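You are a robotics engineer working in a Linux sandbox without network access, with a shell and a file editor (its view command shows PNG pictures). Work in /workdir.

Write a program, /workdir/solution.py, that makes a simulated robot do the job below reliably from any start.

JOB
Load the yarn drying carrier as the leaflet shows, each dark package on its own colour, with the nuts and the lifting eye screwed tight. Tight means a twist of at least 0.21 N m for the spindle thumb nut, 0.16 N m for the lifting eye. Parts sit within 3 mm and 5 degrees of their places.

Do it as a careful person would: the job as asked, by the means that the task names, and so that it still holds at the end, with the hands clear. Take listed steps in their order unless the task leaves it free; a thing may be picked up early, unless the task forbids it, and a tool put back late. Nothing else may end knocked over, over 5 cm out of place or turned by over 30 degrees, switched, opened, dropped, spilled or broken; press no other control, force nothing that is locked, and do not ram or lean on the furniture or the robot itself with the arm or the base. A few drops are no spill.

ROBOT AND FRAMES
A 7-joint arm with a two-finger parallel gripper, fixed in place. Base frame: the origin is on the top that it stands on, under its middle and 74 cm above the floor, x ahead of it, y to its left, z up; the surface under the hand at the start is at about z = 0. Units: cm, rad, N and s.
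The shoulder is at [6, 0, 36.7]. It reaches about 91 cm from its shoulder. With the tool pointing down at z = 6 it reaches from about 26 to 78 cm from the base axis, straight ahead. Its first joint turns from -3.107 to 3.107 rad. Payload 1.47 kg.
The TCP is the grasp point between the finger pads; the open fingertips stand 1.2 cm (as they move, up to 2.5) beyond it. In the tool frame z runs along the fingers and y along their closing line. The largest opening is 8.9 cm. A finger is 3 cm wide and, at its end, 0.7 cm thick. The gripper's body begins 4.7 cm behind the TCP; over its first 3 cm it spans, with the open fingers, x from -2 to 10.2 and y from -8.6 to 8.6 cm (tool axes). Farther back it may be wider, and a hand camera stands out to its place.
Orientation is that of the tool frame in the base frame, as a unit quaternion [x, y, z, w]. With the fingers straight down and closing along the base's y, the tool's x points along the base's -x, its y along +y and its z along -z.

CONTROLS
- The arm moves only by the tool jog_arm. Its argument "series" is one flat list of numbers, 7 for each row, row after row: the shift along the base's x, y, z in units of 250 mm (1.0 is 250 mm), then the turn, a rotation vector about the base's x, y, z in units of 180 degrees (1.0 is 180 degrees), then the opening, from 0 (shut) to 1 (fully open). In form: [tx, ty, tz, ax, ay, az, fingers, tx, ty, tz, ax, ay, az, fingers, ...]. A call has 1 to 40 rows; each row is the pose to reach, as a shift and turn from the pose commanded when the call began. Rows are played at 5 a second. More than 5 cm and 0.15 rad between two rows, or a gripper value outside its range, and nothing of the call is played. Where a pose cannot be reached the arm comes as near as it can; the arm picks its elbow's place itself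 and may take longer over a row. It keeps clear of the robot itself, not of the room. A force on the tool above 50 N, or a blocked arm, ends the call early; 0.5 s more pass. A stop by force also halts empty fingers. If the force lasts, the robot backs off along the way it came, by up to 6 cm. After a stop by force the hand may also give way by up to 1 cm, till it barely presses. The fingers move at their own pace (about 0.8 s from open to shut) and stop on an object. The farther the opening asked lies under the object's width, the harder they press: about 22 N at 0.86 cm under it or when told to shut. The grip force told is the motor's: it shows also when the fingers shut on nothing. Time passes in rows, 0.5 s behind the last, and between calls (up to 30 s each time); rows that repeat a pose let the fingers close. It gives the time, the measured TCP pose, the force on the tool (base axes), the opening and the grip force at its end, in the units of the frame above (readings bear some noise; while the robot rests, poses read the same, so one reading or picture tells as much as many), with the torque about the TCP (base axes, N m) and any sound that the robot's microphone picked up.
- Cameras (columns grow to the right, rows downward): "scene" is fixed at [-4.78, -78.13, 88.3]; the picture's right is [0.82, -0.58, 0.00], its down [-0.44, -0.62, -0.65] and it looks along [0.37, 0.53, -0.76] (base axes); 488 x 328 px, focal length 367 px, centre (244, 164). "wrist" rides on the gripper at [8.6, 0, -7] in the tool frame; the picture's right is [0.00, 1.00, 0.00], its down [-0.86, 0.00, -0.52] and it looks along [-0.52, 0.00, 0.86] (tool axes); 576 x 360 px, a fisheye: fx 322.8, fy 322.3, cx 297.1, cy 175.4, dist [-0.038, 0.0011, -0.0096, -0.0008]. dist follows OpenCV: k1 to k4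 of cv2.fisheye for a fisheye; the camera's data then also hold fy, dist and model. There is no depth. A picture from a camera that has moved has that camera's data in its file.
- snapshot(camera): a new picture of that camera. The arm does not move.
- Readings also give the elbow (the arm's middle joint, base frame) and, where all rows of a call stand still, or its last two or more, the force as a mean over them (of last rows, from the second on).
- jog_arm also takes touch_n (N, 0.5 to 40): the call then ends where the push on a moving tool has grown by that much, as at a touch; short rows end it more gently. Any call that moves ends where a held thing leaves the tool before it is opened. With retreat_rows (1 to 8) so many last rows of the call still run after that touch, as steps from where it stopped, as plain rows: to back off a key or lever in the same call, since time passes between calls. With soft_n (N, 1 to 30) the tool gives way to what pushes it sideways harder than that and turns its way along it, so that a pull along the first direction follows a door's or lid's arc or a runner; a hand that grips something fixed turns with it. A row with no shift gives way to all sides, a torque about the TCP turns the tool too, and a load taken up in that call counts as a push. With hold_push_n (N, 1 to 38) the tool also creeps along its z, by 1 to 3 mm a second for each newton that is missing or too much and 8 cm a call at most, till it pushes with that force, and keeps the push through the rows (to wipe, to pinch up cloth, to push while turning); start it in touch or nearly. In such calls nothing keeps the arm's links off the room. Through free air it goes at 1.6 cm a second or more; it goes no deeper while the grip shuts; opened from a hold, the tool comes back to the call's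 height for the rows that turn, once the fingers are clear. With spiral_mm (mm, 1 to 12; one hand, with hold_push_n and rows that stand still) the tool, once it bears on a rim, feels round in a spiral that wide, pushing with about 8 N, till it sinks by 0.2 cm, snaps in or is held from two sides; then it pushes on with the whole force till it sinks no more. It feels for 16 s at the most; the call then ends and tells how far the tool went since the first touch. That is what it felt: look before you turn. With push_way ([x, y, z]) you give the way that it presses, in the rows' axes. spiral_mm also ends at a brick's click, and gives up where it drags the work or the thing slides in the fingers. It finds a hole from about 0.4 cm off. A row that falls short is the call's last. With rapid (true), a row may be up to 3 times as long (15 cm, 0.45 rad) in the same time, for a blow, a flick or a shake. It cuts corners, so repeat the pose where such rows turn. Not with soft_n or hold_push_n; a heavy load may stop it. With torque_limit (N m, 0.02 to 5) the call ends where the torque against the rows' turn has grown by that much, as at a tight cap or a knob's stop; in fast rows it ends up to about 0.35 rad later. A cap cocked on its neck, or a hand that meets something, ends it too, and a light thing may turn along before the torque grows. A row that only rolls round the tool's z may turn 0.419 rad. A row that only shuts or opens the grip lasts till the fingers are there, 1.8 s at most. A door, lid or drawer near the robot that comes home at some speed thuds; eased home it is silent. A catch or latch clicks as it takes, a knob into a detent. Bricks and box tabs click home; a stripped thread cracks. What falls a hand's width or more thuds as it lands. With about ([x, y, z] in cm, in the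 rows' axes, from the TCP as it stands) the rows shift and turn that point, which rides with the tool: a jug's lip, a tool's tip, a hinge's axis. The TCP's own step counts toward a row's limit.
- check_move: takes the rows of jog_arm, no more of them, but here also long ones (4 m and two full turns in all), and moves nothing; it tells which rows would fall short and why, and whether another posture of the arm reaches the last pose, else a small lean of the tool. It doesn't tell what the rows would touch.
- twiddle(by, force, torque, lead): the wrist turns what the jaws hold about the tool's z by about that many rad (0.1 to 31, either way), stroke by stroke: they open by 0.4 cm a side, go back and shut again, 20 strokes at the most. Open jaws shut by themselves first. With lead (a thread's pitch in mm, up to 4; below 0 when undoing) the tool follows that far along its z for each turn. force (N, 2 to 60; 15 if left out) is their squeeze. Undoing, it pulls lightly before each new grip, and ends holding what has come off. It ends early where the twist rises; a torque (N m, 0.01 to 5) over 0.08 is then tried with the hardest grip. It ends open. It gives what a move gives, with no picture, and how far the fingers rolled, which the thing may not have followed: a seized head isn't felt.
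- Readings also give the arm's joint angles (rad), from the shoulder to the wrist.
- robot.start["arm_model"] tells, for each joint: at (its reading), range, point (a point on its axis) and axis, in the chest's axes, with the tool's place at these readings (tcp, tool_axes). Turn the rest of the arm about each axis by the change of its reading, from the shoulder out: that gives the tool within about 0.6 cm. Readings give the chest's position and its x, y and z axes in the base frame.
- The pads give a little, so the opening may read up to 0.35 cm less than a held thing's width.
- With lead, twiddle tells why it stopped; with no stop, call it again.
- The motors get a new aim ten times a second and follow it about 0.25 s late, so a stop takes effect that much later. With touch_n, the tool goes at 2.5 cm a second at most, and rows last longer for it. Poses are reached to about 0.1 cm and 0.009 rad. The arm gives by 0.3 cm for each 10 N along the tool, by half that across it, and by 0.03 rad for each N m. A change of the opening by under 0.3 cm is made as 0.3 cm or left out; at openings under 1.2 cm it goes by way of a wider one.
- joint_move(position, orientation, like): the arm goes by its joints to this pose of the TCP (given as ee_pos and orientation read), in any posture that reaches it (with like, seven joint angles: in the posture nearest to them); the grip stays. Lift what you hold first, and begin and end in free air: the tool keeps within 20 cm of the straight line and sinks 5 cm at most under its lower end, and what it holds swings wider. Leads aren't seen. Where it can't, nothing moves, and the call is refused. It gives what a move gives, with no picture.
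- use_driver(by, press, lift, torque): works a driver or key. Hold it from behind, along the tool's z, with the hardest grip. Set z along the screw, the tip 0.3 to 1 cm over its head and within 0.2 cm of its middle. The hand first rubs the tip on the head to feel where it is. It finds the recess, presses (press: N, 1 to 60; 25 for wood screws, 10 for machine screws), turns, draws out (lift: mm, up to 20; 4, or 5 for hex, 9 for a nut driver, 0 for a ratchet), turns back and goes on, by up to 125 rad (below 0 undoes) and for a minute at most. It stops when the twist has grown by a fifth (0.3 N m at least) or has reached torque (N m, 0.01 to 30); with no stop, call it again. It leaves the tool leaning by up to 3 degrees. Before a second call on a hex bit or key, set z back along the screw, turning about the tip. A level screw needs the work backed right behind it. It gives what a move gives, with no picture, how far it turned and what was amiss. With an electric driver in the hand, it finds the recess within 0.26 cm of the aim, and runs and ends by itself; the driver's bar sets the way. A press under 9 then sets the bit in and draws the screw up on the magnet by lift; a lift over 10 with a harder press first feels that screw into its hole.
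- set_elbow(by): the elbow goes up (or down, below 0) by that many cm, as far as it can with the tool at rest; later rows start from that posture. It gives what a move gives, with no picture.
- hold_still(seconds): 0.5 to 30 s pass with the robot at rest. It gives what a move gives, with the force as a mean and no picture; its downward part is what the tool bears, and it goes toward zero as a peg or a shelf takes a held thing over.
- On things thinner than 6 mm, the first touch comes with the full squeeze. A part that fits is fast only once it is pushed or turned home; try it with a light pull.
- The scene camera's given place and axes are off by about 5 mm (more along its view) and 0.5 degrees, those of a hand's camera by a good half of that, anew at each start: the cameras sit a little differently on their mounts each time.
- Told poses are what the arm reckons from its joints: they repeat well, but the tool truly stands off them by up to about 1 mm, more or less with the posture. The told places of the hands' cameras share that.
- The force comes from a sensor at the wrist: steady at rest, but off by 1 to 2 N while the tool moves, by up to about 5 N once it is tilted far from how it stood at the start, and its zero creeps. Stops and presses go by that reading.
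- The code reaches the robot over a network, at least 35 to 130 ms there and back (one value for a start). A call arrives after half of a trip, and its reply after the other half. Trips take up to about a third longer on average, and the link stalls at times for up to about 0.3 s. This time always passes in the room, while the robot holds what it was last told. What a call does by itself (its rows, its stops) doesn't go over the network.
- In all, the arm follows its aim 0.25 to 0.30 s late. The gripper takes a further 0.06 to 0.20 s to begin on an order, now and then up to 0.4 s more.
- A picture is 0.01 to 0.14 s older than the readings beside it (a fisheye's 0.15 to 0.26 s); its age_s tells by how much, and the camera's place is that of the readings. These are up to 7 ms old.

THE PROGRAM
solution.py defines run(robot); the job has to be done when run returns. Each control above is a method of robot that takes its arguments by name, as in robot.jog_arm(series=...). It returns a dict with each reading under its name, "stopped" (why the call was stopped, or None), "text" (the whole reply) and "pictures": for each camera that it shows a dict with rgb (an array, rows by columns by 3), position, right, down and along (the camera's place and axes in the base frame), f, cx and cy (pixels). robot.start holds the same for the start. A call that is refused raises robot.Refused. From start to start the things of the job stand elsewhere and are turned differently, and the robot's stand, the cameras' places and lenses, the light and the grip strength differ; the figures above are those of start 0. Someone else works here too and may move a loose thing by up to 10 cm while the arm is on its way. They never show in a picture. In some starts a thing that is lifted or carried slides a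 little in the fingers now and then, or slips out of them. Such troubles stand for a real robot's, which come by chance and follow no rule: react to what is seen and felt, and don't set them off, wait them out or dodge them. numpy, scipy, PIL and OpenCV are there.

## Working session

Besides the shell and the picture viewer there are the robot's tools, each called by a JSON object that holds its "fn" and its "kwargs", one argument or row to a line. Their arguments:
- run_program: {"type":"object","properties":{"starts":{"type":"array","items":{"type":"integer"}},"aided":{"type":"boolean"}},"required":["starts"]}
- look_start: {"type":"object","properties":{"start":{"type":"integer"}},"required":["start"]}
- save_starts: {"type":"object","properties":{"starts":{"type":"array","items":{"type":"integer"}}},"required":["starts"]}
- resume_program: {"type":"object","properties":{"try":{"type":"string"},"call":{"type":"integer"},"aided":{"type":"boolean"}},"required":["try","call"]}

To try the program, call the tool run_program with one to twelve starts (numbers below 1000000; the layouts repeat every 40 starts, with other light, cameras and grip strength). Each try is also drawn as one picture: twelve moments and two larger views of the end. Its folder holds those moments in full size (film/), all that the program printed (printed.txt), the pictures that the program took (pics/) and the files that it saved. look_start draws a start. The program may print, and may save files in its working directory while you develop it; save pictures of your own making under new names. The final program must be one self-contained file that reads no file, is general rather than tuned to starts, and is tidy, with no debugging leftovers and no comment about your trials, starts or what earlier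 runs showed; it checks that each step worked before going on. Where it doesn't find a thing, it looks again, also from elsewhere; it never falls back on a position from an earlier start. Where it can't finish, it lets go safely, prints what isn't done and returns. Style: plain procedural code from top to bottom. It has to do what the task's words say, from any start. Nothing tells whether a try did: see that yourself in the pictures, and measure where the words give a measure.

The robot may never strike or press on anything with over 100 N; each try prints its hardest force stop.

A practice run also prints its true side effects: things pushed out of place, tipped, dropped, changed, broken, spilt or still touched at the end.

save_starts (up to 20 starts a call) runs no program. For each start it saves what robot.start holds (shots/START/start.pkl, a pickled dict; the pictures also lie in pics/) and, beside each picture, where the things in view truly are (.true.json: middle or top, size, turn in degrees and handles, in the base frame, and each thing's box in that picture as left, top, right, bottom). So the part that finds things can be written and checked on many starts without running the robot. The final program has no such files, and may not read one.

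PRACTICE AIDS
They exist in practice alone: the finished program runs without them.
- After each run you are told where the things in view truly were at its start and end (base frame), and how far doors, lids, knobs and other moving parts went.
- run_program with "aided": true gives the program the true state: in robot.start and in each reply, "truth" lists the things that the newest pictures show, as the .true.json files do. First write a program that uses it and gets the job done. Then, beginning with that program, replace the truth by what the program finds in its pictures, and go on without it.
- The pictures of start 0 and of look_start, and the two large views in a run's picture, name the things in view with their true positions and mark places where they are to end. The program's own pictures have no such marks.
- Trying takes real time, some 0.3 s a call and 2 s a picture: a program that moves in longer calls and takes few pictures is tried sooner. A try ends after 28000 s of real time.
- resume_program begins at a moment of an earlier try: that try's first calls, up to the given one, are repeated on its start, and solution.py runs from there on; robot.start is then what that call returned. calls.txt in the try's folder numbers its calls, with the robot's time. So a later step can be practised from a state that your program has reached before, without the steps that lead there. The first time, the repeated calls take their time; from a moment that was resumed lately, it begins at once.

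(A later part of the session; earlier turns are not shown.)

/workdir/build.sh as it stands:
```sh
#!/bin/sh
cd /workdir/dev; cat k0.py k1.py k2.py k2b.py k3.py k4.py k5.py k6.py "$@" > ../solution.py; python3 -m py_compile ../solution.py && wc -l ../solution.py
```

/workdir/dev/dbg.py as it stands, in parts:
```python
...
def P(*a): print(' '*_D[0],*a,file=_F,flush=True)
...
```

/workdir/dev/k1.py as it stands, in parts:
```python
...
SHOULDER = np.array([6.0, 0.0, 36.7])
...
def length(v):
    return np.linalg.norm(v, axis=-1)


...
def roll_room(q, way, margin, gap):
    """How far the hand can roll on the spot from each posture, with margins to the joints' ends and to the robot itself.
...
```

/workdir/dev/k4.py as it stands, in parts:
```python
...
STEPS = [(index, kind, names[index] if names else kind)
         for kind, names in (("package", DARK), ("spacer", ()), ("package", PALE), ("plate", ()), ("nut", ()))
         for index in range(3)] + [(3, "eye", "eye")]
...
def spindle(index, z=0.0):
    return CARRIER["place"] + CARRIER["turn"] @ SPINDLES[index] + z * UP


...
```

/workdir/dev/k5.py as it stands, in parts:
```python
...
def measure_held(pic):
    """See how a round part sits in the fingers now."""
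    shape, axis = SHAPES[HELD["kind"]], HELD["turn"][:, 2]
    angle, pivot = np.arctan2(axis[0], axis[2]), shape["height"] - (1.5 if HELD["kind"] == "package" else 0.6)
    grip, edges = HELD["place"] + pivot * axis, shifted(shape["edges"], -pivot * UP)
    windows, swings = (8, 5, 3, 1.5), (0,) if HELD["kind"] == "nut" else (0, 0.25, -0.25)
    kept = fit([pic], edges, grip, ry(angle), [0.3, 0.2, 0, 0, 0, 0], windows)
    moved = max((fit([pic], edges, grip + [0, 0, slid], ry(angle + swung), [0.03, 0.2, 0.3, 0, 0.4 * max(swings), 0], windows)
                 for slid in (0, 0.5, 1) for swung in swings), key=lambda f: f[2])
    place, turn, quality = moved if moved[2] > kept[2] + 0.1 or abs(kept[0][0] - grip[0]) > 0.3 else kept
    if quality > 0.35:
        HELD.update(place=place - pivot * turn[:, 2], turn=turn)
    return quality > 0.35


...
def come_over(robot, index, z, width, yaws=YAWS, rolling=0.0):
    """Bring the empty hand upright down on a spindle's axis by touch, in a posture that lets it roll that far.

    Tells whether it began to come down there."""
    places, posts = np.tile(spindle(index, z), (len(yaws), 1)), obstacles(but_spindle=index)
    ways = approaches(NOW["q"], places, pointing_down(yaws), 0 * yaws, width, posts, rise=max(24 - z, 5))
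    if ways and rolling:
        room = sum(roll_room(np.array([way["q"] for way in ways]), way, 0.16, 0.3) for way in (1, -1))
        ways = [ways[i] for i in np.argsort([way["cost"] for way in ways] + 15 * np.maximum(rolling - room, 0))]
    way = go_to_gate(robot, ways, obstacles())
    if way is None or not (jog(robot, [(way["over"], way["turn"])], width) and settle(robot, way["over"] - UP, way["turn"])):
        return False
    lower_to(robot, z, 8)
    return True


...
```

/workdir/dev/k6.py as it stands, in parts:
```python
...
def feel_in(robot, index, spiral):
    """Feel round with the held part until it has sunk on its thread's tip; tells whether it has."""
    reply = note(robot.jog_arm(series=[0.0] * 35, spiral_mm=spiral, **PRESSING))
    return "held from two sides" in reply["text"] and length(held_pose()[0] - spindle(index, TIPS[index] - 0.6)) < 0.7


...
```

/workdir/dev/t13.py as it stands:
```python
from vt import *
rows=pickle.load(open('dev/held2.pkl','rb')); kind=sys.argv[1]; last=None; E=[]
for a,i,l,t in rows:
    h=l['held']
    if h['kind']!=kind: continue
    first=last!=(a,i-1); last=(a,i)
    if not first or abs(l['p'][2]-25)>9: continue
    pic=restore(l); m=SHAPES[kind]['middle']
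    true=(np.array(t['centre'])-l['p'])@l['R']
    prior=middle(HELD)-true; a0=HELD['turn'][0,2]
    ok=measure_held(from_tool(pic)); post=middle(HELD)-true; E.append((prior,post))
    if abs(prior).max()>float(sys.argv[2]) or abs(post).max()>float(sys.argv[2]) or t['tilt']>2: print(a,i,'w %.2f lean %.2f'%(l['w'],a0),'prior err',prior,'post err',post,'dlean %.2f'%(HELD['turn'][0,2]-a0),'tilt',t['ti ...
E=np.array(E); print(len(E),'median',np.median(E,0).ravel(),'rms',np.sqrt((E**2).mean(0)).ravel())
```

```bash
cd /workdir; cat dev/k2.py dev/k2b.py
```

```text
# ---------------------------------------------------------------- seeing

CAMERA = {"mount": np.zeros(6), "white": np.full(3, 180.0)}  # both are measured on the first pictures
# Colours: least and greatest hue in degrees, saturation, and brightness against the table's.
COLOURS = {"red": (345, 371, 0.45, 1, 0.2, 9), "pink": (305, 348, 0.17, 0.55, 0.3, 9), "orange": (12, 36, 0.45, 1, 0.3, 9),
           "yellow": (38, 64, 0.45, 1, 0.3, 9), "brass": (20, 60, 0.25, 1, 0.25, 9), "green": (105, 162, 0.35, 1, 0.15, 9),
           "blue": (216, 250, 0.52, 1, 0.15, 9), "white": (0, 360, 0, 0.16, 0.4, 9), "steel": (0, 360, 0, 0.27, 0.3, 9),
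           "dark": (0, 360, 0, 0.4, 0, 0.68), "tray": (190, 222, 0.17, 0.5, 0.4, 9),
           "green ring": (105, 162, 0.13, 1, 0.15, 9), "blue ring": (216, 255, 0.13, 1, 0.15, 9),
           "red ring": (340, 375, 0.13, 1, 0.2, 9), "table": (0, 360, 0, 0.12, 0.8, 1.3)}


def camera(pic, mount=None):
    mount = CAMERA["mount"] if mount is None else mount
    axes = np.array([pic["right"], pic["down"], pic["along"]])
    return pic["position"] + mount[:3] @ axes, cv2.Rodrigues(mount[3:])[0] @ axes


def bent(pic, angle):
    return 1 + sum(k * angle ** (2 * i + 2) for i, k in enumerate(pic["dist"]))


def project(pic, points, mount=None):
    eye, axes = camera(pic, mount)
    v = (points - eye) @ axes.T
    off = np.hypot(v[..., 0], v[..., 1]) + 1e-9
    angle = np.minimum(np.arctan2(off, v[..., 2]), 1.35)
    return v[..., :2] * (angle * bent(pic, angle) / off)[..., None] * [pic["f"], pic["fy"]] + [pic["cx"], pic["cy"]]


def rays(pic, pixels):
    flat = (pixels - np.array([pic["cx"], pic["cy"]])) / [pic["f"], pic["fy"]]
    angle = length(flat)
    for _ in range(8):
        angle = length(flat) / bent(pic, angle)
    return np.concatenate([unit(flat) * np.sin(angle)[..., None], np.cos(angle)[..., None]], -1) @ camera(pic)[1]


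def sample(pic, pixels):
    """Colours at a table of pixels, with the table top as white."""
    u, v = np.moveaxis(pixels.astype(np.float32), -1, 0)
    colours = cv2.remap(pic["rgb"].astype(np.float32), u, v, cv2.INTER_LINEAR, borderMode=cv2.BORDER_REPLICATE)
    return colours / CAMERA["white"].astype(np.float32)


def table_colour(pics):
    pixels = np.concatenate([pic["rgb"][::4, ::4].reshape(-1, 3) for pic in pics]).astype(float)
    bright = pixels.mean(1) > np.percentile(pixels.mean(1), 55)
    return np.median(pixels[bright & (np.ptp(pixels, axis=1) < 0.25 * pixels.max(1))], 0)


def coloured(colours, name):
    hue, sat, bright = np.moveaxis(cv2.cvtColor(colours, cv2.COLOR_RGB2HSV), -1, 0)
    h0, h1, s0, s1, b0, b1 = COLOURS[name]
    return ((hue - h0) % 360 <= h1 - h0) & (sat >= s0) & (sat <= s1) & (bright >= b0) & (bright <= b1)


def in_sight(pic, points):
    """Which points lie in the picture and not behind the fingers or the balls listed as hiding things."""
    pixels, eye = project(pic, points), camera(pic)[0]
    inside = ((pixels > 3) & (pixels < np.array(pic["rgb"].shape[1::-1]) - 4)).all(-1)
    balls = pic["hiders"]
    way, far = unit(points - eye), length(points - eye)
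    along = way @ (balls[:, :3] - eye).T
    behind = (length(balls[:, :3] - eye) ** 2 - along ** 2 < balls[:, 3] ** 2) & (along < far[..., None])
    return inside & ~behind.any(-1)


def masked(pic, balls):
    return dict(pic, hiders=np.concatenate([pic["hiders"], np.reshape(balls, (-1, 4))]))


def around(centre, radius, count=32):
    angle = np.arange(count) * 2 * np.pi / count
    return centre + radius * np.stack([np.cos(angle), np.sin(angle), 0 * angle], -1)


def share(pic, points, name):
    """The share of the visible points that have a colour."""
    seen = in_sight(pic, points)
    return (coloured(sample(pic, project(pic, points)[None]), name)[0] & seen).sum() / max(seen.sum(), len(seen) / 2)


def busy(pic, points):
    """How much of an edge lies at each of a table of points, from 0 to 1."""
    smooth = cv2.GaussianBlur(np.sqrt(pic["rgb"] / CAMERA["white"] + 0.05).astype(np.float32), (0, 0), 0.9)
    slope = length(np.concatenate([cv2.Sobel(smooth, -1, *d) for d in ((1, 0), (0, 1))], 2))
    u, v = np.moveaxis(project(pic, points).astype(np.float32), -1, 0)
    return np.clip(cv2.remap(slope, u, v, cv2.INTER_LINEAR) / 0.15 - 0.5, 0, 1)


def plan_view(pic, centre, half, step):
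    """The picture as a map of the level plane through centre, and the place of each of its pixels."""
    ticks = np.arange(-half, half, step)
    grid = centre + np.stack([*np.meshgrid(ticks, ticks), np.zeros((len(ticks),) * 2)], -1)
    return sample(pic, project(pic, grid)), grid


def circles(pic, z, radii):
    """Places on the level z round which edges of all these radii run, the clearest first."""
    eye, axes = camera(pic)
    depth = eye[2] - z
    step = np.clip(depth / 330, 0.06, 0.13)
    view, grid = plan_view(pic, eye + axes[2] * depth / -axes[2, 2], min(1.3 * depth, 50), step)
    view = cv2.GaussianBlur(view, (0, 0), 0.8)
    gx, gy = cv2.Sobel(view, -1, 1, 0) / 8, cv2.Sobel(view, -1, 0, 1) / 8
    power = (gx * gx + gy * gy).sum(2) + 0.0004
    field = (gx * gx - gy * gy).sum(2) / power, 2 * (gx * gy).sum(2) / power
    ticks = np.arange(-int(max(radii) / step) - 3, int(max(radii) / step) + 4)
    x, y = np.meshgrid(ticks, ticks)
    bands = [np.exp(-(np.hypot(x, y) - r / step) ** 2 / 2) for r in radii]
    band, angle = sum(b / b.sum() for b in bands) / len(radii), 2 * np.arctan2(y, x)
    score = sum(cv2.filter2D(f, -1, (band * wave(angle)).astype(np.float32)) for f, wave in zip(field, (np.cos, np.sin)))
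    peak = (score > 0.36) & (score >= cv2.dilate(score, np.ones((15, 15))))
    return [(grid[peak][i], score[peak][i]) for i in np.argsort(-score[peak])[:40]]


def rim(radius, z, side=0, tube=0.0, count=40):
    """Edge rows for a circle: point, tangent, outward direction, rounding, and the side that shows it (0: both)."""
    out = around(np.zeros(3), 1.0, count)
    return np.column_stack([radius * out + z * UP, np.cross(UP, out), out, np.full(count, tube), np.full(count, side)])


def flanks(radius, low, high, count):
    """Edge rows for the two outlines of a cylinder."""
    return np.array([[0, 0, z, *UP, 0, 0, 0, s * radius, 0] for z in np.linspace(low, high, count) for s in (1, -1)])


def edge_points(pic, model, place, turn):
    """Where a part's edges lie as seen in a picture, their tangents, and which of them face the camera."""
    points, tangent, out = (model[:, i:i + 3] @ turn.swapaxes(-1, -2) for i in (0, 3, 6))
    way = place + points - camera(pic)[0]
    across = unit(np.cross(tangent, way))
    across *= np.where((across * out).sum(-1) < 0, -1, 1)[..., None]
    return place + points + across * model[:, 9:10], tangent, model[:, 10] * (way * out).sum(-1) <= 0


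def edge_share(pic, model, places, turns, gap=1.0):
    """For each of many poses of a part, how much of its outline lies on edges in the picture."""
    points, tangent, facing = edge_points(pic, model, places[..., None, :], turns)
    pixels, seen = project(pic, points), facing & in_sight(pic, points)
    normal = gap * unit(project(pic, points + 0.05 * tangent) - pixels)[..., ::-1] * [-1, 1]
    step = length(np.sqrt(sample(pic, pixels + normal) + 0.05) - np.sqrt(sample(pic, pixels - normal) + 0.05))
    return (step / (step + 0.06) * seen).sum(1) / np.maximum(seen.sum(1), len(model) / 3)


def match_edges(pic, model, place, turn, window):
    """Search across each predicted edge; gives the rows seen, the edges' pixels, normals and strengths."""
    points, tangent, facing = edge_points(pic, model, place, turn)
    rows = np.flatnonzero(facing & in_sight(pic, points))
    if len(rows) < 4:
        return rows[:0], np.zeros((0, 2)), np.zeros((0, 2)), np.zeros(0)
    pixels = project(pic, points[rows])
    along = unit(project(pic, points[rows] + 0.05 * tangent[rows]) - pixels)
    normal = along[:, ::-1] * [-1, 1]
    steps = np.arange(-2 * window - 2, 2 * window + 2.01, 0.5)
    line = pixels[:, None] + steps[:, None] * normal[:, None]
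    colours = np.sqrt(sum(sample(pic, line + s * along[:, None]) for s in (-1, 0, 1)) / 3 + 0.05)
    slope = length(cv2.GaussianBlur(colours[:, 2:] - colours[:, :-2], (5, 1), 1.0))
    ridge = (slope[:, 1:-1] >= slope[:, :-2]) & (slope[:, 1:-1] >= slope[:, 2:])
    best = np.argmax(ridge * slope[:, 1:-1] * np.exp(-(steps[2:-2] / window) ** 2 / 2), 1) + 1
    before, top, after = (slope[np.arange(len(rows)), best + k] for k in (-1, 0, 1))
    shift = steps[best + 1] + np.clip(0.25 * (after - before) / (2 * top - before - after + 1e-9), -0.5, 0.5)
    return rows, pixels + shift[:, None] * normal, normal, np.clip(top / 0.05, 0, 1)


def fit(pics, model, place, turn, give, windows=(3, 2, 1.2)):
    """Lay a part's edges on the pictures. give: how far it may be off along the base's axes and about its own.

    Gives the place, the axes, and the share of the edges in sight that were found where they belong."""
    give = np.maximum(give, 1e-4)

    def pose(x):
        return place + x[:3] * give[:3], turn @ cv2.Rodrigues(x[3:] * give[3:])[0]

    def misses(x):
        return np.concatenate([((project(pic, edge_points(pic, model[rows], *pose(x))[0]) - pixels) * normal).sum(1)
                               for pic, (rows, pixels, normal, _) in zip(pics, matches)])

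    x = np.zeros(6)
    for window in windows:
        matches = [match_edges(pic, model, *pose(x), window) for pic in pics]
        strength = np.concatenate([m[3] for m in matches])
        if len(strength) < 12:
            return place, turn, 0.0
        for _ in range(4):
            miss = misses(x)
            jac = np.stack([(misses(x + d) - miss) / 1e-3 for d in 1e-3 * np.eye(6)], 1)
            weight = strength / (1 + (2 * miss / window) ** 2) ** 2
            x = x - np.linalg.solve(jac.T * weight @ jac + np.eye(6), jac.T * weight @ miss + x)
    return *pose(x), (strength * np.exp(-misses(x) ** 2 / 2)).mean()


def shifted(model, by):
    return model + np.concatenate([by, np.zeros(8)])


# The lifting eye, about the middle of its ring: z runs up the rod, y through the ring.
RING_Z = 17.85  # over the rod's foot
RING = np.array([[np.sin(a), 0, np.cos(a)] for a in np.linspace(-2.5, 2.5, 22)])
RING_EDGES = np.concatenate([np.column_stack([1.61 * RING, np.cross([0, 1, 0], RING), RING, np.full(22, tube), np.zeros(22)])
                             for tube in (0.48, -0.48)] + [rim(0.78, -2.85, 1, count=16)])
ROD_EDGES = np.concatenate([flanks(0.56, -13, -4, 4), flanks(0.86, -17.2, -15, 3), rim(0.9, -14.35, 1, count=24),
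                            rim(0.6, -14.25, 1, count=16), rim(0.87, -RING_Z, 1, count=24)])
# Each kind of part, about its foot: its size, its middle, the edges that it shows, and the radii of those on its top.
SHAPES = {
    "package": dict(height=5.8, radius=2.85, middle=2.9, tops=[1.6], edges=np.concatenate([
        rim(1.65, 5.85, -1), rim(1.6, 5.48, 1), rim(0.83, 5.7, count=24), rim(2.3, 5.08, -1, 0.5), rim(2.28, 0.85, 1, 0.5),
        flanks(2.85, 1.5, 4.5, 8)])),
    "spacer": dict(height=1.2, radius=2.43, middle=0.6, tops=[2.4, 0.9], edges=np.concatenate([
        rim(2.33, 1.25, -1), rim(0.87, 1.1, count=30), rim(2.41, 0.22, 1)])),
    "plate": dict(height=1.2, radius=2.62, middle=0.6, tops=[2.55, 1.35, 0.8], edges=np.concatenate([
        rim(2.25, 0.74, -1, 0.3), rim(1.4, 1.3, count=30), rim(0.88, 1.27, count=30), rim(2.3, 0.26, 1, 0.3)])),
    "nut": dict(height=1.7, radius=1.55, middle=0.85, tops=[0.65], edges=np.concatenate([rim(0.59, 1.85), rim(0.42, 1.8, count=24)])),
    "seat": dict(height=0.0, radius=3.4, middle=0.0, tops=[3.4, 2.0], edges=np.concatenate([rim(3.4, 0), rim(2.0, 0, count=30)])),
    "eye": dict(height=RING_Z + 2.1, radius=2.1, middle=RING_Z, tops=[], edges=shifted(RING_EDGES, RING_Z * UP))}
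DISC_Z, SEAT_Z = 2.7, 3.0  # the carrier's top with the rings on it, and the bosses that bear the packages
DARK, PALE = ("green", "blue", "red"), ("yellow", "white", "pink")  # by spindle, counter-clockwise from above


def recognise(pic, kind, top):
    """The name of the part whose top is centred there, if the colours round it suit the kind."""
    if kind == "package":
        shares = {name: share(pic, around(top - 0.4 * UP, 2.25), name) for name in DARK + PALE}
        name = max(shares, key=shares.get)
        return name if shares[name] > 0.55 and share(pic, around(top, 1.3), "dark") > 0.6 else None
    if kind == "seat":
        shares = {name: share(pic, around(top, 2.7), name + " ring") for name in DARK}
        name = max(shares, key=shares.get)
        return name if shares[name] > 0.55 and share(pic, around(top, 3.9), name + " ring") < 0.4 else None
    bands = {"spacer": [(1.3, "orange"), (2.0, "orange")], "plate": [(1.1, "steel"), (2.0, "steel")],
             "nut": [(0.5, "brass"), (1.05, "dark")]}[kind]
    return kind if min(share(pic, around(top, radius), name) for radius, name in bands) > 0.5 else None


def sightings(pic, kind, floor):
    """The upright parts of one kind that stand at about that height in a picture."""
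    shape, found = SHAPES[kind], []
    for top, score in circles(pic, floor + shape["height"], shape["tops"]):
        name = recognise(pic, kind, top)
        sight_line = np.linspace(top, pic["position"], 60)
        if name and not ((sight_line > STAND_LOW) & (sight_line < STAND_HIGH)).all(1).any():
            place, _, quality = fit([pic], shape["edges"], top - shape["height"] * UP, np.eye(3), [1, 1, 0.3, 0, 0, 0])
            if quality > 0.6:
                found.append(dict(kind=kind, name=name, place=place, merit=score * (quality - 0.5), pic=pic,
                                  pixel=project(pic, place + shape["height"] * UP)))
    return found


def grouped(found):
    """The sightings of each part put together, the best seen part first."""
    groups = []
    for one in sorted(found, key=lambda s: -s["merit"]):
        same = [g for g in groups if (g[0]["kind"], g[0]["name"]) == (one["kind"], one["name"])
                and length(g[0]["place"] - one["place"]) < 2.4]
        if same:
            same[0].append(one)
        else:
            groups.append([one])
    return sorted(groups, key=lambda g: -sum(s["merit"] for s in g))


def calibrate(groups):
    """Find how the camera sits on its mount, so that the sightings of each part agree."""
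    groups = [g for g in groups if len(g) > 1 and sum(s["merit"] for s in g) > 0.3]
    tops = np.array([g[0]["place"] + SHAPES[g[0]["kind"]]["height"] * UP for g in groups]).reshape(-1, 3)
    seat = np.array([g[0]["kind"] == "seat" for g in groups], bool)
    levels = np.array([SHAPES[g[0]["kind"]]["height"] for g in groups]) + np.where(seat, DISC_Z, 0.4)
    spread = np.array([0.3] * 3 + [0.006] * 3)

    def misses(x):
        points = x[6:].reshape(-1, 3)
        off = [project(s["pic"], p, x[:6] * spread) - s["pixel"] for g, p in zip(groups, points) for s in g]
        return np.concatenate([np.ravel(off) / 0.5, x[:6] / 2, (points[:, 2] - levels) / np.where(seat, 0.05, 0.4)])

    first = np.concatenate([CAMERA["mount"] / spread, tops.ravel()])
    CAMERA["mount"] = least_squares(misses, first, loss="soft_l1", max_nfev=25).x[:6] * spread


def locate(group):
    """The place of a part that its sightings agree on."""
    height = SHAPES[group[0]["kind"]]["height"]
    lhs, rhs = np.diag([0, 0, 0.03]), 0.03 * (group[0]["place"][2] + height) * UP
    for one in group:
        eye, ray = camera(one["pic"])[0], rays(one["pic"], one["pixel"])
        across = (np.eye(3) - np.outer(ray, ray)) * one["merit"] * (60 / length(one["place"] - eye)) ** 2
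        lhs, rhs = lhs + across, rhs + across @ eye
    return np.linalg.solve(lhs, rhs) - height * UP


def blobs(pic, name, least, most):
    """Rays to the patches of one colour, and the angle that each spans."""
    mask = coloured(pic["rgb"].astype(np.float32) / CAMERA["white"].astype(np.float32), name)
    _, _, stats, middles = cv2.connectedComponentsWithStats(mask.astype(np.uint8))
    keep = (stats[:, 4] > least) & (stats[:, 4] < most)
    return rays(pic, middles[keep]), stats[keep, 2:4].max(1) / pic["f"]


def crossings(pics, name, small, large):
    """Points above the table where patches of that colour and size are seen from two sides, the best agreed first."""
    lines = [(camera(pic)[0], ray, span) for pic in pics for ray, span in zip(*blobs(pic, name, 25, 20000))]
    points = []
    for i, (a, u, span) in enumerate(lines):
        for b, v, other_span in lines[:i]:
            if length(a - b) > 4 and u @ v < 0.99:
                s, t = np.linalg.lstsq(np.column_stack([u, -v]), b - a, rcond=None)[0]
                if length(a + s * u - b - t * v) < 0.9 and all(small < w < large for w in (s * span, t * other_span)):
                    points.append((a + s * u + b + t * v) / 2)
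    points, found = np.array([p for p in points if 0 < p[2] < 23]).reshape(-1, 3), []
    while len(points) and len(found) < 8:
        near = length(points[:, None] - points) < 1.5
        best = near[np.argmax(near.sum(1))]
        found.append(np.median(points[best], 0))
        points = points[~best]
    return found


def fit_eye(pics, place, turn, give, floor):
    """Lay the eye on the pictures: first its ring, then the way that its rod points, then all of it."""
    place, turn, _ = fit(pics, RING_EDGES, place, turn, give, (6, 4, 3, 2))
    steps = [np.linspace(-1.5 * g, 1.5 * g, 2 * int(g / 0.007) + 1) for g in give[3:5]]
    swings = np.stack([*np.meshgrid(*steps), np.zeros((len(steps[1]), len(steps[0])))], -1).reshape(-1, 3)
    turns = turn @ Rotation.from_rotvec(swings).as_matrix()
    score = sum(edge_share(pic, ROD_EDGES, place, turns) for pic in pics) - (place[2] - RING_Z * turns[:, 2, 2] < floor)
    return fit(pics, np.concatenate([RING_EDGES, ROD_EDGES]), place, turns[np.argmax(score)], give, (2, 1.5, 1.2))


def eye_in(pics, yarn):
    """The lifting eye, standing, leaning or lying, or None. yarn: the middles of things that are yellow too."""
    yellow = np.concatenate([1.61 * RING, [[x, 0, -2.5] for x in (-0.4, 0, 0.4)] * 2])
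    bare = np.concatenate([2.8 * RING[::2], [[0, 0, 0]] * 4, [[0, 0, -4.4]] * 2])
    headings, rolls = (g.ravel() for g in np.meshgrid(np.arange(36) * np.pi / 18, np.arange(12) * np.pi / 12))
    rings = []
    for point in crossings(pics, "yellow", 3.0, 8.0):
        if any(length(point - other) < 3.4 for other in yarn):
            continue
        lean = 0.0 if point[2] > 16.3 else np.arccos((point[2] - 1.4) / 16.5)
        turns = rz(headings) @ ry(lean) @ rz(rolls)
        places = point + 0.4 * turns[:, :, 2]
        seen = sorted((pic for pic in pics if in_sight(pic, point[None])[0]), key=lambda pic: length(pic["position"] - point))[:5]
        score = sum(sign * coloured(sample(pic, project(pic, places[:, None] + spots @ turns.transpose(0, 2, 1))), "yellow").mean(1)
                    for pic in seen for sign, spots in ((1, yellow), (-1, bare))) / max(len(seen), 1)
        give = [1, 1, 1] + [0.15 if lean else 0.02] * 2 + [0.3]
        for i in np.argsort(-score)[:4] if seen else []:
            if score[i] > 0.25:
                place, turn, quality = fit(seen, RING_EDGES, places[i], turns[i], give, (6, 4, 3, 2, 1.2))
                rings.append((quality + score[i], place, turn, seen, give))
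    if not rings:
        return None
    _, place, turn, seen, give = max(rings, key=lambda ring: ring[0])
    place, turn, quality = fit_eye(seen, place, turn, give, 0.6 if turn[2, 2] < 0.5 else -0.6)
    if quality < 0.42 or place[2] < 0:
        return None
    return dict(kind="eye", name="eye", place=place - RING_Z * turn[:, 2], turn=turn, pics=seen)
```

```bash
cd /workdir; cat dev/k4.py; grep -h "torque=" runs/022_start20/trace.txt | head -20 | cut -c1-260
```

```text
# ---------------------------------------------------------------- what is on the table

# The leaflet's steps in their order: the spindle (3 is the centre stud), and the part's kind and name.
STEPS = [(index, kind, names[index] if names else kind)
         for kind, names in (("package", DARK), ("spacer", ()), ("package", PALE), ("plate", ()), ("nut", ()))
         for index in range(3)] + [(3, "eye", "eye")]
SPINDLES, TIPS = np.vstack([around(np.zeros(3), 6.5, 3), np.zeros(3)]), (18.3, 18.3, 18.3, 4.4)
YAWS = np.arange(24) * np.pi / 12
PARTS = []  # the loose parts: kind, name, the place of the foot, axes, and the pictures that show them best
SPOTS = []  # free places to put something down
CARRIER = {}  # its place and axes
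STACKS = ([], [], [], [])  # the kinds of the parts on each spindle, from below


def spindle(index, z=0.0):
    return CARRIER["place"] + CARRIER["turn"] @ SPINDLES[index] + z * UP


def stack_top(kinds):
    return SEAT_Z + sum(SHAPES[kind]["height"] for kind in kinds)


def middle(part):
    return part["place"] + SHAPES[part["kind"]]["middle"] * part["turn"][:, 2]


def standing(part):
    return part["turn"][2, 2] > 0.5


def balls_of(part):
    if part["kind"] == "eye":
        balls = [[*p, 0.6] for p in 1.61 * RING[::3]] + [[0, 0, z, 1.0] for z in np.linspace(-16.75, -2.75, 8)]
        return placed(np.array(balls), middle(part), part["turn"])
    return np.array([[*middle(part), SHAPES[part["kind"]]["radius"]]])


def posts_of(part):
    if part["kind"] == "eye":
        return [[x, y, r + 0.4, z + r] for x, y, z, r in balls_of(part)]
    shape, upright = SHAPES[part["kind"]], abs(part["turn"][2, 2])
    lean, (x, y, z) = np.sqrt(max(1 - upright ** 2, 0)), middle(part)
    return [[x, y, np.hypot(shape["radius"], lean * shape["height"] / 2), z + upright * shape["height"] / 2 + lean * shape["radius"]]]


def obstacles(but_part=None, but_spindle=None):
    """All that stands on the table, as upright posts."""
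    posts = [[*SHOULDER[:2], 1, 1]] + [post for part in PARTS if part is not but_part for post in posts_of(part)]
    if CARRIER:
        posts.append([*CARRIER["place"][:2], 10.5, SEAT_Z])
        for i in set(range(3)) - {but_spindle}:
            posts += [[*spindle(i)[:2], 2.85, stack_top(STACKS[i][:4])], [*spindle(i)[:2], 1.55 if "nut" in STACKS[i] else 0.75, TIPS[i] + 0.4]]
        if STACKS[3] and but_spindle != 3:
            posts.append([*spindle(3)[:2], 2.1, stack_top(STACKS[3]) + 0.6])
    return np.array(posts)


def stack_balls():
    return [[*spindle(i, z), 2.7] for i in range(3) if STACKS[i] for z in np.arange(4.5, stack_top(STACKS[i][:4]) - 1.4, 1.35)]


def spindle_edges(index):
    """The edges at the top of a spindle and of what is on it, about the spindle's axis."""
    kinds = STACKS[index]
    edges = [shifted(SHAPES[kinds[-1]]["edges"], stack_top(kinds[:-1]) * UP) if kinds else rim(2.0, DISC_Z)]
    if len(kinds) < 3:
        edges.append(flanks(0.75, stack_top(kinds) + 1, 16.0, 12))
    edges.append(flanks(0.4, 17.3, 18.1, 4) if len(kinds) < 5 else shifted(SHAPES["plate"]["edges"], stack_top(kinds[:3]) * UP)[:40])
    return np.concatenate(edges)


def fit_carrier(pics, place, turn, swing=0.1):
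    edges = [rim(10.5, DISC_Z, -1, count=60)]
    edges += [shifted(np.concatenate([rim(3.4, DISC_Z, count=60), spindle_edges(i)]), SPINDLES[i]) for i in range(3)]
    return fit(pics, np.concatenate(edges), place, turn, [1, 1, 0, 0, 0, swing], (5, 3, 2, 1.2))


def table_grid(z):
    return np.stack([*np.meshgrid(TICKS, TICKS), np.full(ROOM.shape, z)], -1)


def well_seen(pic, grid):
    cells = length(grid - camera(pic)[0]) < 56
    cells[cells] = in_sight(pic, grid[cells])
    return cells


def find_carrier(pics):
    """Look for three coloured rings that lie as the carrier's do; tells whether they were found."""
    grid, guesses = table_grid(DISC_Z), []
    hits, views = np.zeros((3,) + grid.shape[:2], np.float32), np.full(grid.shape[:2], 0.5, np.float32)
    for pic in pics:
        colours, seen = sample(pic, project(pic, grid)), well_seen(pic, grid)
        hits += [coloured(colours, name + " ring") & seen for name in DARK]
        views += seen
    reach = np.hypot(*np.meshgrid(*[np.arange(-10, 11) / 2] * 2))
    band, margin = (reach > 2.1) & (reach < 3.3), reach > 4.2
    rings = [cv2.filter2D(h / views, -1, band / band.sum() - margin / margin.sum() / 2) for h in hits]
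    for yaw in np.arange(48) * np.pi / 24:
        steps = np.round(SPINDLES @ rz(yaw).T * 2).astype(int)
        score = np.min([np.roll(ring, (-dy, -dx), (0, 1)) for ring, (dx, dy, _) in zip(rings, steps)], 0)
        guesses.append((score.max(), grid.reshape(-1, 3)[score.argmax()] * [1, 1, 0], rz(yaw)))
    fits = [fit_carrier(pics, place, turn) for _, place, turn in sorted(guesses, key=lambda g: -g[0])[:3]]
    place, turn, quality = max(fits, key=lambda f: f[2])
    if quality > 0.4:
        CARRIER.update(place=place, turn=turn)
    return quality > 0.4


def plain(pic, points):
    """Which of a table of points show bare table or tray."""
    colours = sample(pic, project(pic, points))
    return (busy(pic, points) < 0.3) & (coloured(colours, "tray") | coloured(colours, "table"))


def depth_in(cells):
    """How far inside a region each cell of the map lies."""
    return 0.5 * cv2.distanceTransform(cells.astype(np.uint8), cv2.DIST_L2, 5)


def wide_part(cells, radius):
    """What discs of that radius can cover of a region."""
    return depth_in(depth_in(cells) <= radius) <= radius


def bare_ground(pics):
    grid = table_grid(0.25)
    seen = [well_seen(pic, grid) for pic in pics]
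    return sum(plain(pic, grid) & cells for pic, cells in zip(pics, seen)) > 0.6 * sum(seen) + 0.5


def map_ground(bare):
    """Note where things may stand that are no part of the job."""
    clear, grid = wide_part(bare, 3.0), table_grid(0.0)[..., :2]
    for spot, radius in [(SHOULDER, 24), (CARRIER["place"], 15)] + [(ball, 9) for part in PARTS for ball in balls_of(part)]:
        clear |= length(grid - spot[:2]) < radius
    unknown = wide_part(~clear, 3.5)
    ROOM[:] = depth_in(~unknown) - depth_in(unknown)


def free_spots(bare):
    """Bare places within easy reach, clear of the carrier but not far from it, the best first."""
    grid, room, spots = table_grid(0.25), depth_in(bare), []
    apart, out = length(grid - CARRIER["place"]), length((grid - SHOULDER)[..., :2])
    merit = 20 + np.minimum(room, 5.5) + 0.1 * np.minimum(ROOM, 18) - 0.08 * abs(out - 46) - 0.12 * apart
    merit *= (room > 3.7) * (apart > 22) * (out > 28) * (out < 66)
    while len(spots) < 6 and merit.max() > 0:
        spots.append(grid.reshape(-1, 3)[merit.argmax()])
        merit[length(grid - spots[-1]) < 9] = 0
    return spots


def missing():
    """The names of the parts that are still to be loaded but have not been seen."""
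    names = [name for _, _, name in STEPS[sum(map(len, STACKS)):]]
    for part in PARTS:
        if part["name"] in names:
            names.remove(part["name"])
    return names


def yellow_yarn():
    return [middle(part) for part in PARTS if part["name"] == "yellow"] + ([spindle(0, 13.5)] if len(STACKS[0]) > 2 else [])


def list_parts(pics, groups):
    PARTS.clear()
    for group in groups:
        kind, name = group[0]["kind"], group[0]["name"]
        if kind != "seat" and name in missing() and sum(one["merit"] for one in group) > 0.17:
            place = locate(group)
            floor = 0.5 * (share(group[0]["pic"], around(place, SHAPES[kind]["radius"] + 1.2), "tray") > 0.4)
            if abs(place[2] - floor) < 0.9:
                place[2] = floor
            steepest = min(group, key=lambda one: length((camera(one["pic"])[0] - place)[:2]) - 20 * one["merit"])
            PARTS.append(dict(kind=kind, name=name, place=place, turn=np.eye(3), pics=[steepest["pic"]]))
    eye = eye_in(pics, yellow_yarn())
    if eye:
        PARTS.append(eye)


def ring_of_views(radius, first, last, count):
    """Spots round the robot, out with the hand one way round and back with it the other way."""
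    angles = np.linspace(first, last, count)
    return [(SHOULDER + rz(a) @ [radius, 0, 0], side) for side, some in ((-1, angles[::2]), (1, angles[::-2])) for a in some]


def pictures_from(robot, views):
    return [snap(robot) for target, side in views if view(robot, target, side, obstacles())]


def survey(robot):
    """Look the table over from above and list what is on it; looks from more places as long as something is missing."""
    pics, found, carrier_seen = [], [], False
    for views in (ring_of_views(45, -1.4, 1.2, 8), None, ring_of_views(62, -1.5, 1.4, 8), ring_of_views(30, -1.8, 1.8, 6)):
        if views is None:
            heaps = [[middle(p) for p in PARTS if (p["kind"] in ("package", "eye")) == large] for large in (False, True)]
            views = [(np.mean(heap, 0), side) for heap in heaps if heap for side in (1, -1)]
        elif carrier_seen and not missing():
            break
        fresh = pictures_from(robot, views)
        if not fresh:
            continue
        if not pics and not any(STACKS):
            CAMERA["white"] = table_colour(fresh)
        pics += fresh
        carrier_seen = carrier_seen or (any(STACKS) and find_carrier(pics))
        found += [one for pic in fresh for kind in SHAPES if kind != "eye"
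                  for one in sightings(masked(pic, stack_balls()), kind, DISC_Z if kind == "seat" else 0.4)]
        if not any(STACKS):
            calibrate(grouped(found))
            carrier_seen = find_carrier(pics)
        list_parts(pics, grouped(found))
    if carrier_seen:
        bare = bare_ground(pics)
        map_ground(bare)
        SPOTS[:] = free_spots(bare)
    return carrier_seen


def inspect_eye(robot, eye):
    """Look at the eye from four sides and place it anew; tells whether it is still about."""
    centre = middle(eye) if standing(eye) else eye["place"] + 7 * eye["turn"][:, 2]
    offsets = around(np.zeros(3), 9 if standing(eye) else 13, 4) @ rz(np.arctan2(eye["turn"][1, 2], eye["turn"][0, 2])).T
    pics = pictures_from(robot, [(centre + offset, side) for offset, side in zip(offsets, (1, 1, -1, -1))])
    seen = eye_in(pics, yellow_yarn())
    if seen:
        eye.update(seen)
        SPOTS[:] = (free_spots(bare_ground(pics))[:3] + SPOTS)[:6]
    return seen is not None
    #377 twiddle by=31,lead=1.25,torque=0.3 p [35.18 16.04 19.78] w 4.73 F [0.0, 0.1, -0.3] T [-0.02, 0.01, -0.02] q7 2.9  {'fingers rolled': 20.944, 'strokes': 7} 7
    #378 twiddle by=31,lead=1.25,torque=0.3 p [35.21 16.02 19.46] w 4.69 F [-0.1, 0.2, 0.1] T [-0.04, -0.01, -0.01] q7 2.9  {'fingers rolled': 15.708, 'strokes': 6} 6
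    #379 twiddle by=31,lead=1.25,torque=0.3 p [35.21 16.03 19.44] w 4.69 F [0.0, -0.1, -0.1] T [0.02, 0.01, -0.02] q7 1.7 STOP t the wrist rose to the torque asked for {'fingers rolled': 1.466, 'strokes': 3} the twist at the wrist rose to the torque asked for
    #380 twiddle by=3,lead=1.25,torque=0.3 p [35.21 16.01 19.42] w 4.49 F [-0.1, -0.3, 0.0] T [0.04, -0.01, -0.02] q7 1.8 STOP t the wrist rose to the torque asked for {'fingers rolled': 0.017, 'strokes': 2} the twist at the wrist rose to the torque asked for
    #412 twiddle by=31,lead=1.25,torque=0.3 p [29.57  6.26 19.89] w 4.49 F [0.1, -0.5, -0.4] T [0.07, 0.03, -0.02] q7 2.7  {'fingers rolled': 16.581, 'strokes': 6} 6
    #413 twiddle by=31,lead=1.25,torque=0.3 p [29.5   6.24 19.48] w 4.49 F [-0.3, -0.7, -0.2] T [0.09, -0.04, -0.03] q7 2.6  {'fingers rolled': 15.708, 'strokes': 6} 6
    #414 twiddle by=31,lead=1.25,torque=0.3 p [29.54  6.25 19.38] w 4.49 F [-0.1, -0.5, -0.2] T [0.06, 0.0, -0.02] q7 0.7 STOP t the wrist rose to the torque asked for {'fingers rolled': 5.393, 'strokes': 5} the twist at the wrist rose to the torque asked for
    #415 twiddle by=3,lead=1.25,torque=0.3 p [29.56  6.24 19.37] w 4.49 F [0.0, -0.4, -0.3] T [0.06, 0.01, -0.02] q7 0.7 STOP t the wrist rose to the torque asked for {'fingers rolled': 0.0, 'strokes': 2} the twist at the wrist rose to the torque asked for
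    #453 twiddle by=31,lead=1.25,torque=0.3 p [40.76  6.23 19.73] w 4.49 F [-0.1, -0.1, -0.5] T [0.0, -0.01, -0.02] q7 2.7  {'fingers rolled': 20.42, 'strokes': 7} 7
    #454 twiddle by=31,lead=1.25,torque=0.3 p [40.84  6.27 19.4 ] w 4.49 F [0.1, -0.2, -0.4] T [0.02, 0.03, -0.02] q7 2.7  {'fingers rolled': 15.708, 'strokes': 6} 6
    #455 twiddle by=31,lead=1.25,torque=0.3 p [40.83  6.24 19.37] w 4.49 F [0.2, 0.0, -0.5] T [0.0, 0.04, -0.03] q7 0.7 STOP t the wrist rose to the torque asked for {'fingers rolled': 1.885, 'strokes': 3} the twist at the wrist rose to the torque asked for
    #456 twiddle by=3,lead=1.25,torque=0.3 p [40.85  6.2  19.37] w 4.6 F [-0.1, -0.1, -0.2] T [0.0, -0.01, -0.03] q7 0.7 STOP t the wrist rose to the torque asked for {'fingers rolled': 0.017, 'strokes': 2} the twist at the wrist rose to the torque asked for
   #548 jog_arm torque=0.12,soft_n=2,hold_p=4 p [35.14  9.46 22.81] w 0.99 F [1.6, 2.5, 1.2] T [0.02, 0.15, 0.01] q7 2.8   
     #557 jog_arm torque=0.12,soft_n=2 p [35.14  9.53 22.86] w 0.99 F [0.6, 0.6, -0.4] T [0.07, -0.02, 0.01] q7 1.4   
     #562 jog_arm torque=0.12,soft_n=2 p [35.18  9.49 22.87] w 0.99 F [-0.7, 2.2, -0.4] T [0.06, 0.0, 0.01] q7 1.3   
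     #567 jog_arm torque=0.12,soft_n=2 p [35.16  9.49 22.91] w 0.99 F [-0.4, 0.6, -0.2] T [0.09, -0.01, -0.03] q7 1.3   
     #572 jog_arm torque=0.12,soft_n=2 p [35.18  9.45 22.86] w 0.99 F [-0.1, -0.4, -0.2] T [0.05, 0.01, -0.03] q7 1.3   
     #577 jog_arm torque=0.12,soft_n=2 p [35.15  9.56 22.78] w 0.99 F [0.7, 0.4, -0.2] T [0.02, -0.01, 0.0] q7 1.3   
     #582 jog_arm torque=0.12,soft_n=2 p [35.16  9.5  22.86] w 0.99 F [1.0, 0.1, -0.3] T [0.0, -0.02, -0.03] q7 1.3   
     #587 jog_arm torque=0.12,soft_n=2 p [35.19  9.5  22.78] w 0.99 F [0.6, 0.0, -1.3] T [0.0, 0.04, -0.03] q7 1.3   
```

```bash
cd /workdir; grep -h "torque=" runs/022_start20/trace.txt | tail -7 | cut -c1-260; grep -h "STOP" runs/022_start*/trace.txt | sed 's/.*STOP//' | cut -c1-100 | sed 's/{.*//' | sort | uniq -c | sort -rn | head -20; ls runs/022_start20; tail -30 runs/022_start20/calls.txt | cut -c1-200
```

```text
     #577 jog_arm torque=0.12,soft_n=2 p [35.15  9.56 22.78] w 0.99 F [0.7, 0.4, -0.2] T [0.02, -0.01, 0.0] q7 1.3   
     #582 jog_arm torque=0.12,soft_n=2 p [35.16  9.5  22.86] w 0.99 F [1.0, 0.1, -0.3] T [0.0, -0.02, -0.03] q7 1.3   
     #587 jog_arm torque=0.12,soft_n=2 p [35.19  9.5  22.78] w 0.99 F [0.6, 0.0, -1.3] T [0.0, 0.04, -0.03] q7 1.3   
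     #592 jog_arm torque=0.12,soft_n=2 p [35.2   9.51 22.88] w 0.99 F [0.3, -0.1, -0.2] T [0.02, 0.03, 0.03] q7 1.3   
     #597 jog_arm torque=0.12,soft_n=2 p [35.19  9.47 22.89] w 0.99 F [0.0, 0.0, -0.2] T [0.01, 0.04, -0.1] q7 -1.4 STOP row 3: the torque grew by the amount asked; the c  
     #599 jog_arm torque=0.26 p [35.19  9.47 22.89] w 0.99 F [0.0, -0.3, -0.3] T [0.03, 0.03, -0.21] q7 -1.3 STOP row 4: the torque grew by the amount asked; the c  
     #602 jog_arm torque=0.26 p [35.19  9.47 22.88] w 0.99 F [0.0, 0.3, -0.1] T [0.03, 0.03, -0.32] q7 -1.3 STOP row 3: the torque grew by the amount asked; the c  
     60  t the wrist rose to the torque asked for 
     54  row 2: the force on the tool changed by as much a  
     33  row 3: the force on the tool changed by as much a  
     24  row 8: the force on the tool changed by as much a  
     21  row 5: it sank and bears again, or is held from t 
     17  row 3: the torque grew by the amount asked; the c  
     15  row 6: the force on the tool changed by as much a  
     13  row 4: the force on the tool changed by as much a  
     11  row 7: the force on the tool changed by as much a  
      8  row 5: the force on the tool changed by as much a  
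      5  row 11: the force on the tool changed by as much   
      5   no room for the strokes 
      4  row 9: the force on the tool changed by as much a  
      4  row 1: the force on the tool changed by as much a  
      4  row 14: the force on the tool changed by as much   
      4  row 11: the torque grew by the amount asked; the   
      3  row 5: the held thing left the tool; the commande  
      3  row 15: the force on the tool changed by as much   
      3  row 13: the force on the tool changed by as much   
      3  row 12: the force on the tool changed by as much   
calls.txt
film
film.png
log.pkl
pics
printed.txt
solution.py
trace.txt
578 1373.7 s jog_arm
579 1375.9 s jog_arm
580 1376.7 s jog_arm
581 1378.1 s jog_arm
582 1381.3 s jog_arm
583 1382.8 s jog_arm
584 1385.0 s jog_arm
585 1385.8 s jog_arm
586 1388.0 s jog_arm
587 1391.2 s jog_arm
588 1393.4 s jog_arm
589 1395.6 s jog_arm
590 1396.5 s jog_arm
591 1397.9 s jog_arm
592 1401.1 s jog_arm
593 1402.5 s jog_arm
594 1404.8 s jog_arm
595 1405.6 s jog_arm
596 1407.0 s jog_arm
597 1408.0 s jog_arm
598 1408.8 s jog_arm
599 1410.4 s jog_arm
600 1411.7 s jog_arm
601 1412.9 s jog_arm
602 1413.9 s jog_arm
603 1415.3 s jog_arm
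604 1416.5 s jog_arm
605 1417.6 s hold_still
606 1417.7 s snapshot
607 1419.0 s jog_arm
```

```bash
cd /workdir; grep -h "spiral" runs/022_start*/trace.txt | cut -c1-300 | head -12; cat dev/e5.py; cat dev/e6.py | head -50
```

```text
   #507 jog_arm hold_p=5,spiral=3 p [ 20.04 -17.56  20.82] w 3.13 F [0.7, -0.2, 1.0] T [-0.03, 0.01, -0.02] q7 0.9 STOP row 5: it sank and bears again, or is held from t {'the tool went since the first touch': [-0.22, -0.12, -0.54]} 
   #589 jog_arm hold_p=5,spiral=3 p [ 30.11 -11.91  20.23] w 2.96 F [0.7, 0.5, 0.4] T [-0.08, 0.12, -0.03] q7 1.5 STOP row 5: it sank and bears again, or is held from t {'the tool went since the first touch': [-0.12, 0.0, -0.41]} 
   #787 jog_arm hold_p=5,spiral=3 p [29.41 25.12 20.56] w 3.0 F [0.5, -1.1, 1.0] T [0.2, 0.08, 0.02] q7 -0.7 STOP row 5: it sank and bears again, or is held from t {'the tool went since the first touch': [0.02, -0.1, -0.41]} 
   #378 jog_arm hold_p=5,spiral=3 p [26.55  0.11 20.65] w 3.0 F [0.2, -0.8, 0.6] T [-0.02, 0.02, 0.02] q7 2.7 STOP row 5: it sank and bears again, or is held from t {'the tool went since the first touch': [-0.06, -0.02, -0.38]} 
   #379 jog_arm hold_p=5,spiral=4 p [26.55  0.11 20.64] w 3.0 F [-0.1, 0.6, 0.6] T [-0.05, -0.03, 0.03] q7 2.7 STOP row 5: it sank and bears again, or is held from t {'the tool went since the first touch': [0.0, 0.0, 0.0]} 
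   #509 jog_arm hold_p=5,spiral=3 p [ 29.33 -11.92  20.65] w 3.0 F [-0.2, 0.2, -0.1] T [-0.06, -0.05, 0.02] q7 0.1 STOP row 5: it sank and bears again, or is held from t {'the tool went since the first touch': [-0.18, 0.16, -0.56]} 
   #551 jog_arm hold_p=5,spiral=3 p [36.95 -3.37 20.78] w 3.0 F [0.7, 0.4, 0.9] T [-0.08, -0.07, -0.03] q7 -0.9 STOP row 5: it sank and bears again, or is held from t {'the tool went since the first touch': [0.19, 0.27, -0.56]} 
   #476 jog_arm hold_p=5,spiral=3 p [30.91  4.28 20.77] w 3.12 F [0.1, 0.1, 0.3] T [0.0, -0.12, 0.04] q7 -1.7 STOP row 5: it sank and bears again, or is held from t {'the tool went since the first touch': [-0.19, 0.2, -0.55]} 
   #477 jog_arm hold_p=5,spiral=4 p [30.91  4.27 20.76] w 3.12 F [-0.6, 1.4, 0.2] T [0.03, -0.13, 0.05] q7 -1.7 STOP row 5: it sank and bears again, or is held from t {'the tool went since the first touch': [0.0, -0.01, -0.01]} 
   #556 jog_arm hold_p=5,spiral=3 p [31.18  4.06 20.27] w 3.12 F [-1.1, 3.0, 4.2] T [-0.07, 0.01, 0.04] q7 2.3  {'the tool went since the first touch': [-0.02, -0.28, -0.16]} 
   #626 jog_arm hold_p=5,spiral=3 p [20.58 14.88 21.82] w 3.13 F [0.6, 1.9, 4.2] T [-0.09, 0.07, -0.02] q7 -0.3  {'the tool went since the first touch': [0.28, -0.06, 0.0]} 
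   #627 jog_arm hold_p=5,spiral=4 p [20.7  14.87 21.81] w 3.13 F [-0.8, 1.8, 5.2] T [-0.06, 0.08, -0.03] q7 -0.3  {'the tool went since the first touch': [0.11, -0.02, -0.01]} 

def run(robot):
    note(robot.start); NOW['opening']=8.9; rise(robot); survey(robot)
    parts=[p for p in PARTS if p['name']=='eye']
    ok=bool(parts) and fetch(robot,parts[0]) and screw_on(robot,3)
    print('eye',ok)
    if not ok: free_hand(robot)


def roll_room(q, way, width, posts):
    _, _, places, turns = frames(q)
    room, free = np.zeros(len(q)), np.ones(len(q), bool)
    for angle in np.arange(0.3, 3.7, 0.3):
        q = follow(q, places, rz(-way * angle) @ turns)
        free &= (joint_room(q) > 0.12) & (clearances(q, width, posts)[0] > 0.7)
        room += 0.3 * free
    return room


def _run(robot):
    note(robot.start); NOW["opening"] = 8.9
    c = [t for t in robot.start["truth"] if 'carrier' in t['name']][0]
    CARRIER.update(place=np.array([*c['centre'][:2], 0]), turn=rz(np.radians(c['yaw'] - 90)))
    index = int(np.argmin([length((spindle(i) - SHOULDER)[:2]) for i in range(3)]))
    rise(robot); set_fingers(robot, 4.4)
    posts = obstacles(but_spindle=index)
    ways = approaches(NOW["q"], np.tile(spindle(index, 20.2), (24, 1)), pointing_down(YAWS), 0 * YAWS, 4.4, posts, rise=5)
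    q = np.array([w['q'] for w in ways])
    a, b = roll_room(q, 1, 4.4, posts), roll_room(q, -1, 4.4, posts)
    for w, x, y in zip(ways, a, b): w['room'] = (x, y); w['cost'] += 6 * max(3.3 - x - y, 0)
    ways.sort(key=lambda w: w['cost'])
    for w in ways[:3]: print('cand %.1f' % w['cost'], np.array(w['room']), w['q'], w['high'])
    way = go_to_gate(robot, ways, obstacles())
    if way is None: print('no way'); return
    print('gate', NOW['q'], 'plan', way['high'])
    print(jog(robot, [(way['over'], way['turn']), (way['place'], way['turn'])]), NOW['q'], 'plan', way['q'])
    for rep in range(2):
        for s in (1, -1):
            room = roll_room(NOW['q'][None], s, 4.4, posts)[0]
            rows = np.ravel([[0, 0, 0, 0, 0, -s * x / np.pi, 4.4 / 8.9] for x in np.arange(0.3, 5, 0.3)]).tolist()
            text = robot.check_move(series=rows)['text']
            q = NOW['q'][None]; _, _, pl, tu = frames(q)
            for x in np.arange(0.3, room + .01, .3): q = follow(q, pl, rz(-s * x) @ tu)
            st = roll(robot, s * room, 0.3) if room else None
            print('roll %.1f' % (s * room), st, NOW['place'], NOW['q'], 'pred', q[0], text[:110] if rep == 0 else '')
    rise(robot)
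    print('back', view(robot, np.array([45, 0, 0]), 1, obstacles()), NOW['q'])
```

```bash
cd /workdir/dev; python3 - <<'E'
import re
s=open('k5.py').read()
s=s.replace('''    place, turn, quality = moved if moved[2] > kept[2] + 0.1 or abs(kept[0][0] - grip[0]) > 0.3 else kept
''','''    place, turn, quality = moved if moved[2] > kept[2] + (0.1 if abs(kept[0][0] - grip[0]) < 0.3 else -0.1) else kept
''')
s=s.replace('''        room = sum(roll_room(np.array([way["q"] for way in ways]), way, 0.16, 0.3) for way in (1, -1))
''','''        room = sum(roll_room(np.array([way["q"] for way in ways]), sense, 0.16, 0.3) for sense in (1, -1))
''')
open('k5.py','w').write(s)
s=open('k6.py').read()
s=s.replace('''return "held from two sides" in reply["text"] and''','''return "it sank" in (reply["stopped"] or "") and''')
open('k6.py','w').write(s)
open('e7.py','w').write('''

_survey2=survey
def survey(robot):
    r=_survey2(robot)
    if r and len(STEPS)==16:
        index=int(np.argmin([length((spindle(i)-SHOULDER)[:2]) for i in range(3)]))
        STEPS[:]=[s for s in STEPS if s[0] in (index,3)]
        P('nearest',index,length((spindle(index)-SHOULDER)[:2]))
    return r
''')
E
cd ..; ./build.sh dbg.py; cd dev; python3 t13.py plate 0.2 2>&1 | tail -8;  python3 t13.py nut 0.2 2>&1 | tail -8; python3 t13.py spacer 0.2 2>&1 | tail -5; python3 t13.py package 0.2 2>&1 | tail -5
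```

```text
1536 ../solution.py
Traceback (most recent call last):
  File "/workdir/dev/t13.py", line 2, in <module>
    rows=pickle.load(open('dev/held2.pkl','rb')); kind=sys.argv[1]; last=None; E=[]
                     ~~~~^^^^^^^^^^^^^^^^^^^^^^
FileNotFoundError: [Errno 2] No such file or directory: 'dev/held2.pkl'
Traceback (most recent call last):
  File "/workdir/dev/t13.py", line 2, in <module>
    rows=pickle.load(open('dev/held2.pkl','rb')); kind=sys.argv[1]; last=None; E=[]
                     ~~~~^^^^^^^^^^^^^^^^^^^^^^
FileNotFoundError: [Errno 2] No such file or directory: 'dev/held2.pkl'
Traceback (most recent call last):
  File "/workdir/dev/t13.py", line 2, in <module>
    rows=pickle.load(open('dev/held2.pkl','rb')); kind=sys.argv[1]; last=None; E=[]
                     ~~~~^^^^^^^^^^^^^^^^^^^^^^
FileNotFoundError: [Errno 2] No such file or directory: 'dev/held2.pkl'
Traceback (most recent call last):
  File "/workdir/dev/t13.py", line 2, in <module>
    rows=pickle.load(open('dev/held2.pkl','rb')); kind=sys.argv[1]; last=None; E=[]
                     ~~~~^^^^^^^^^^^^^^^^^^^^^^
FileNotFoundError: [Errno 2] No such file or directory: 'dev/held2.pkl'
```

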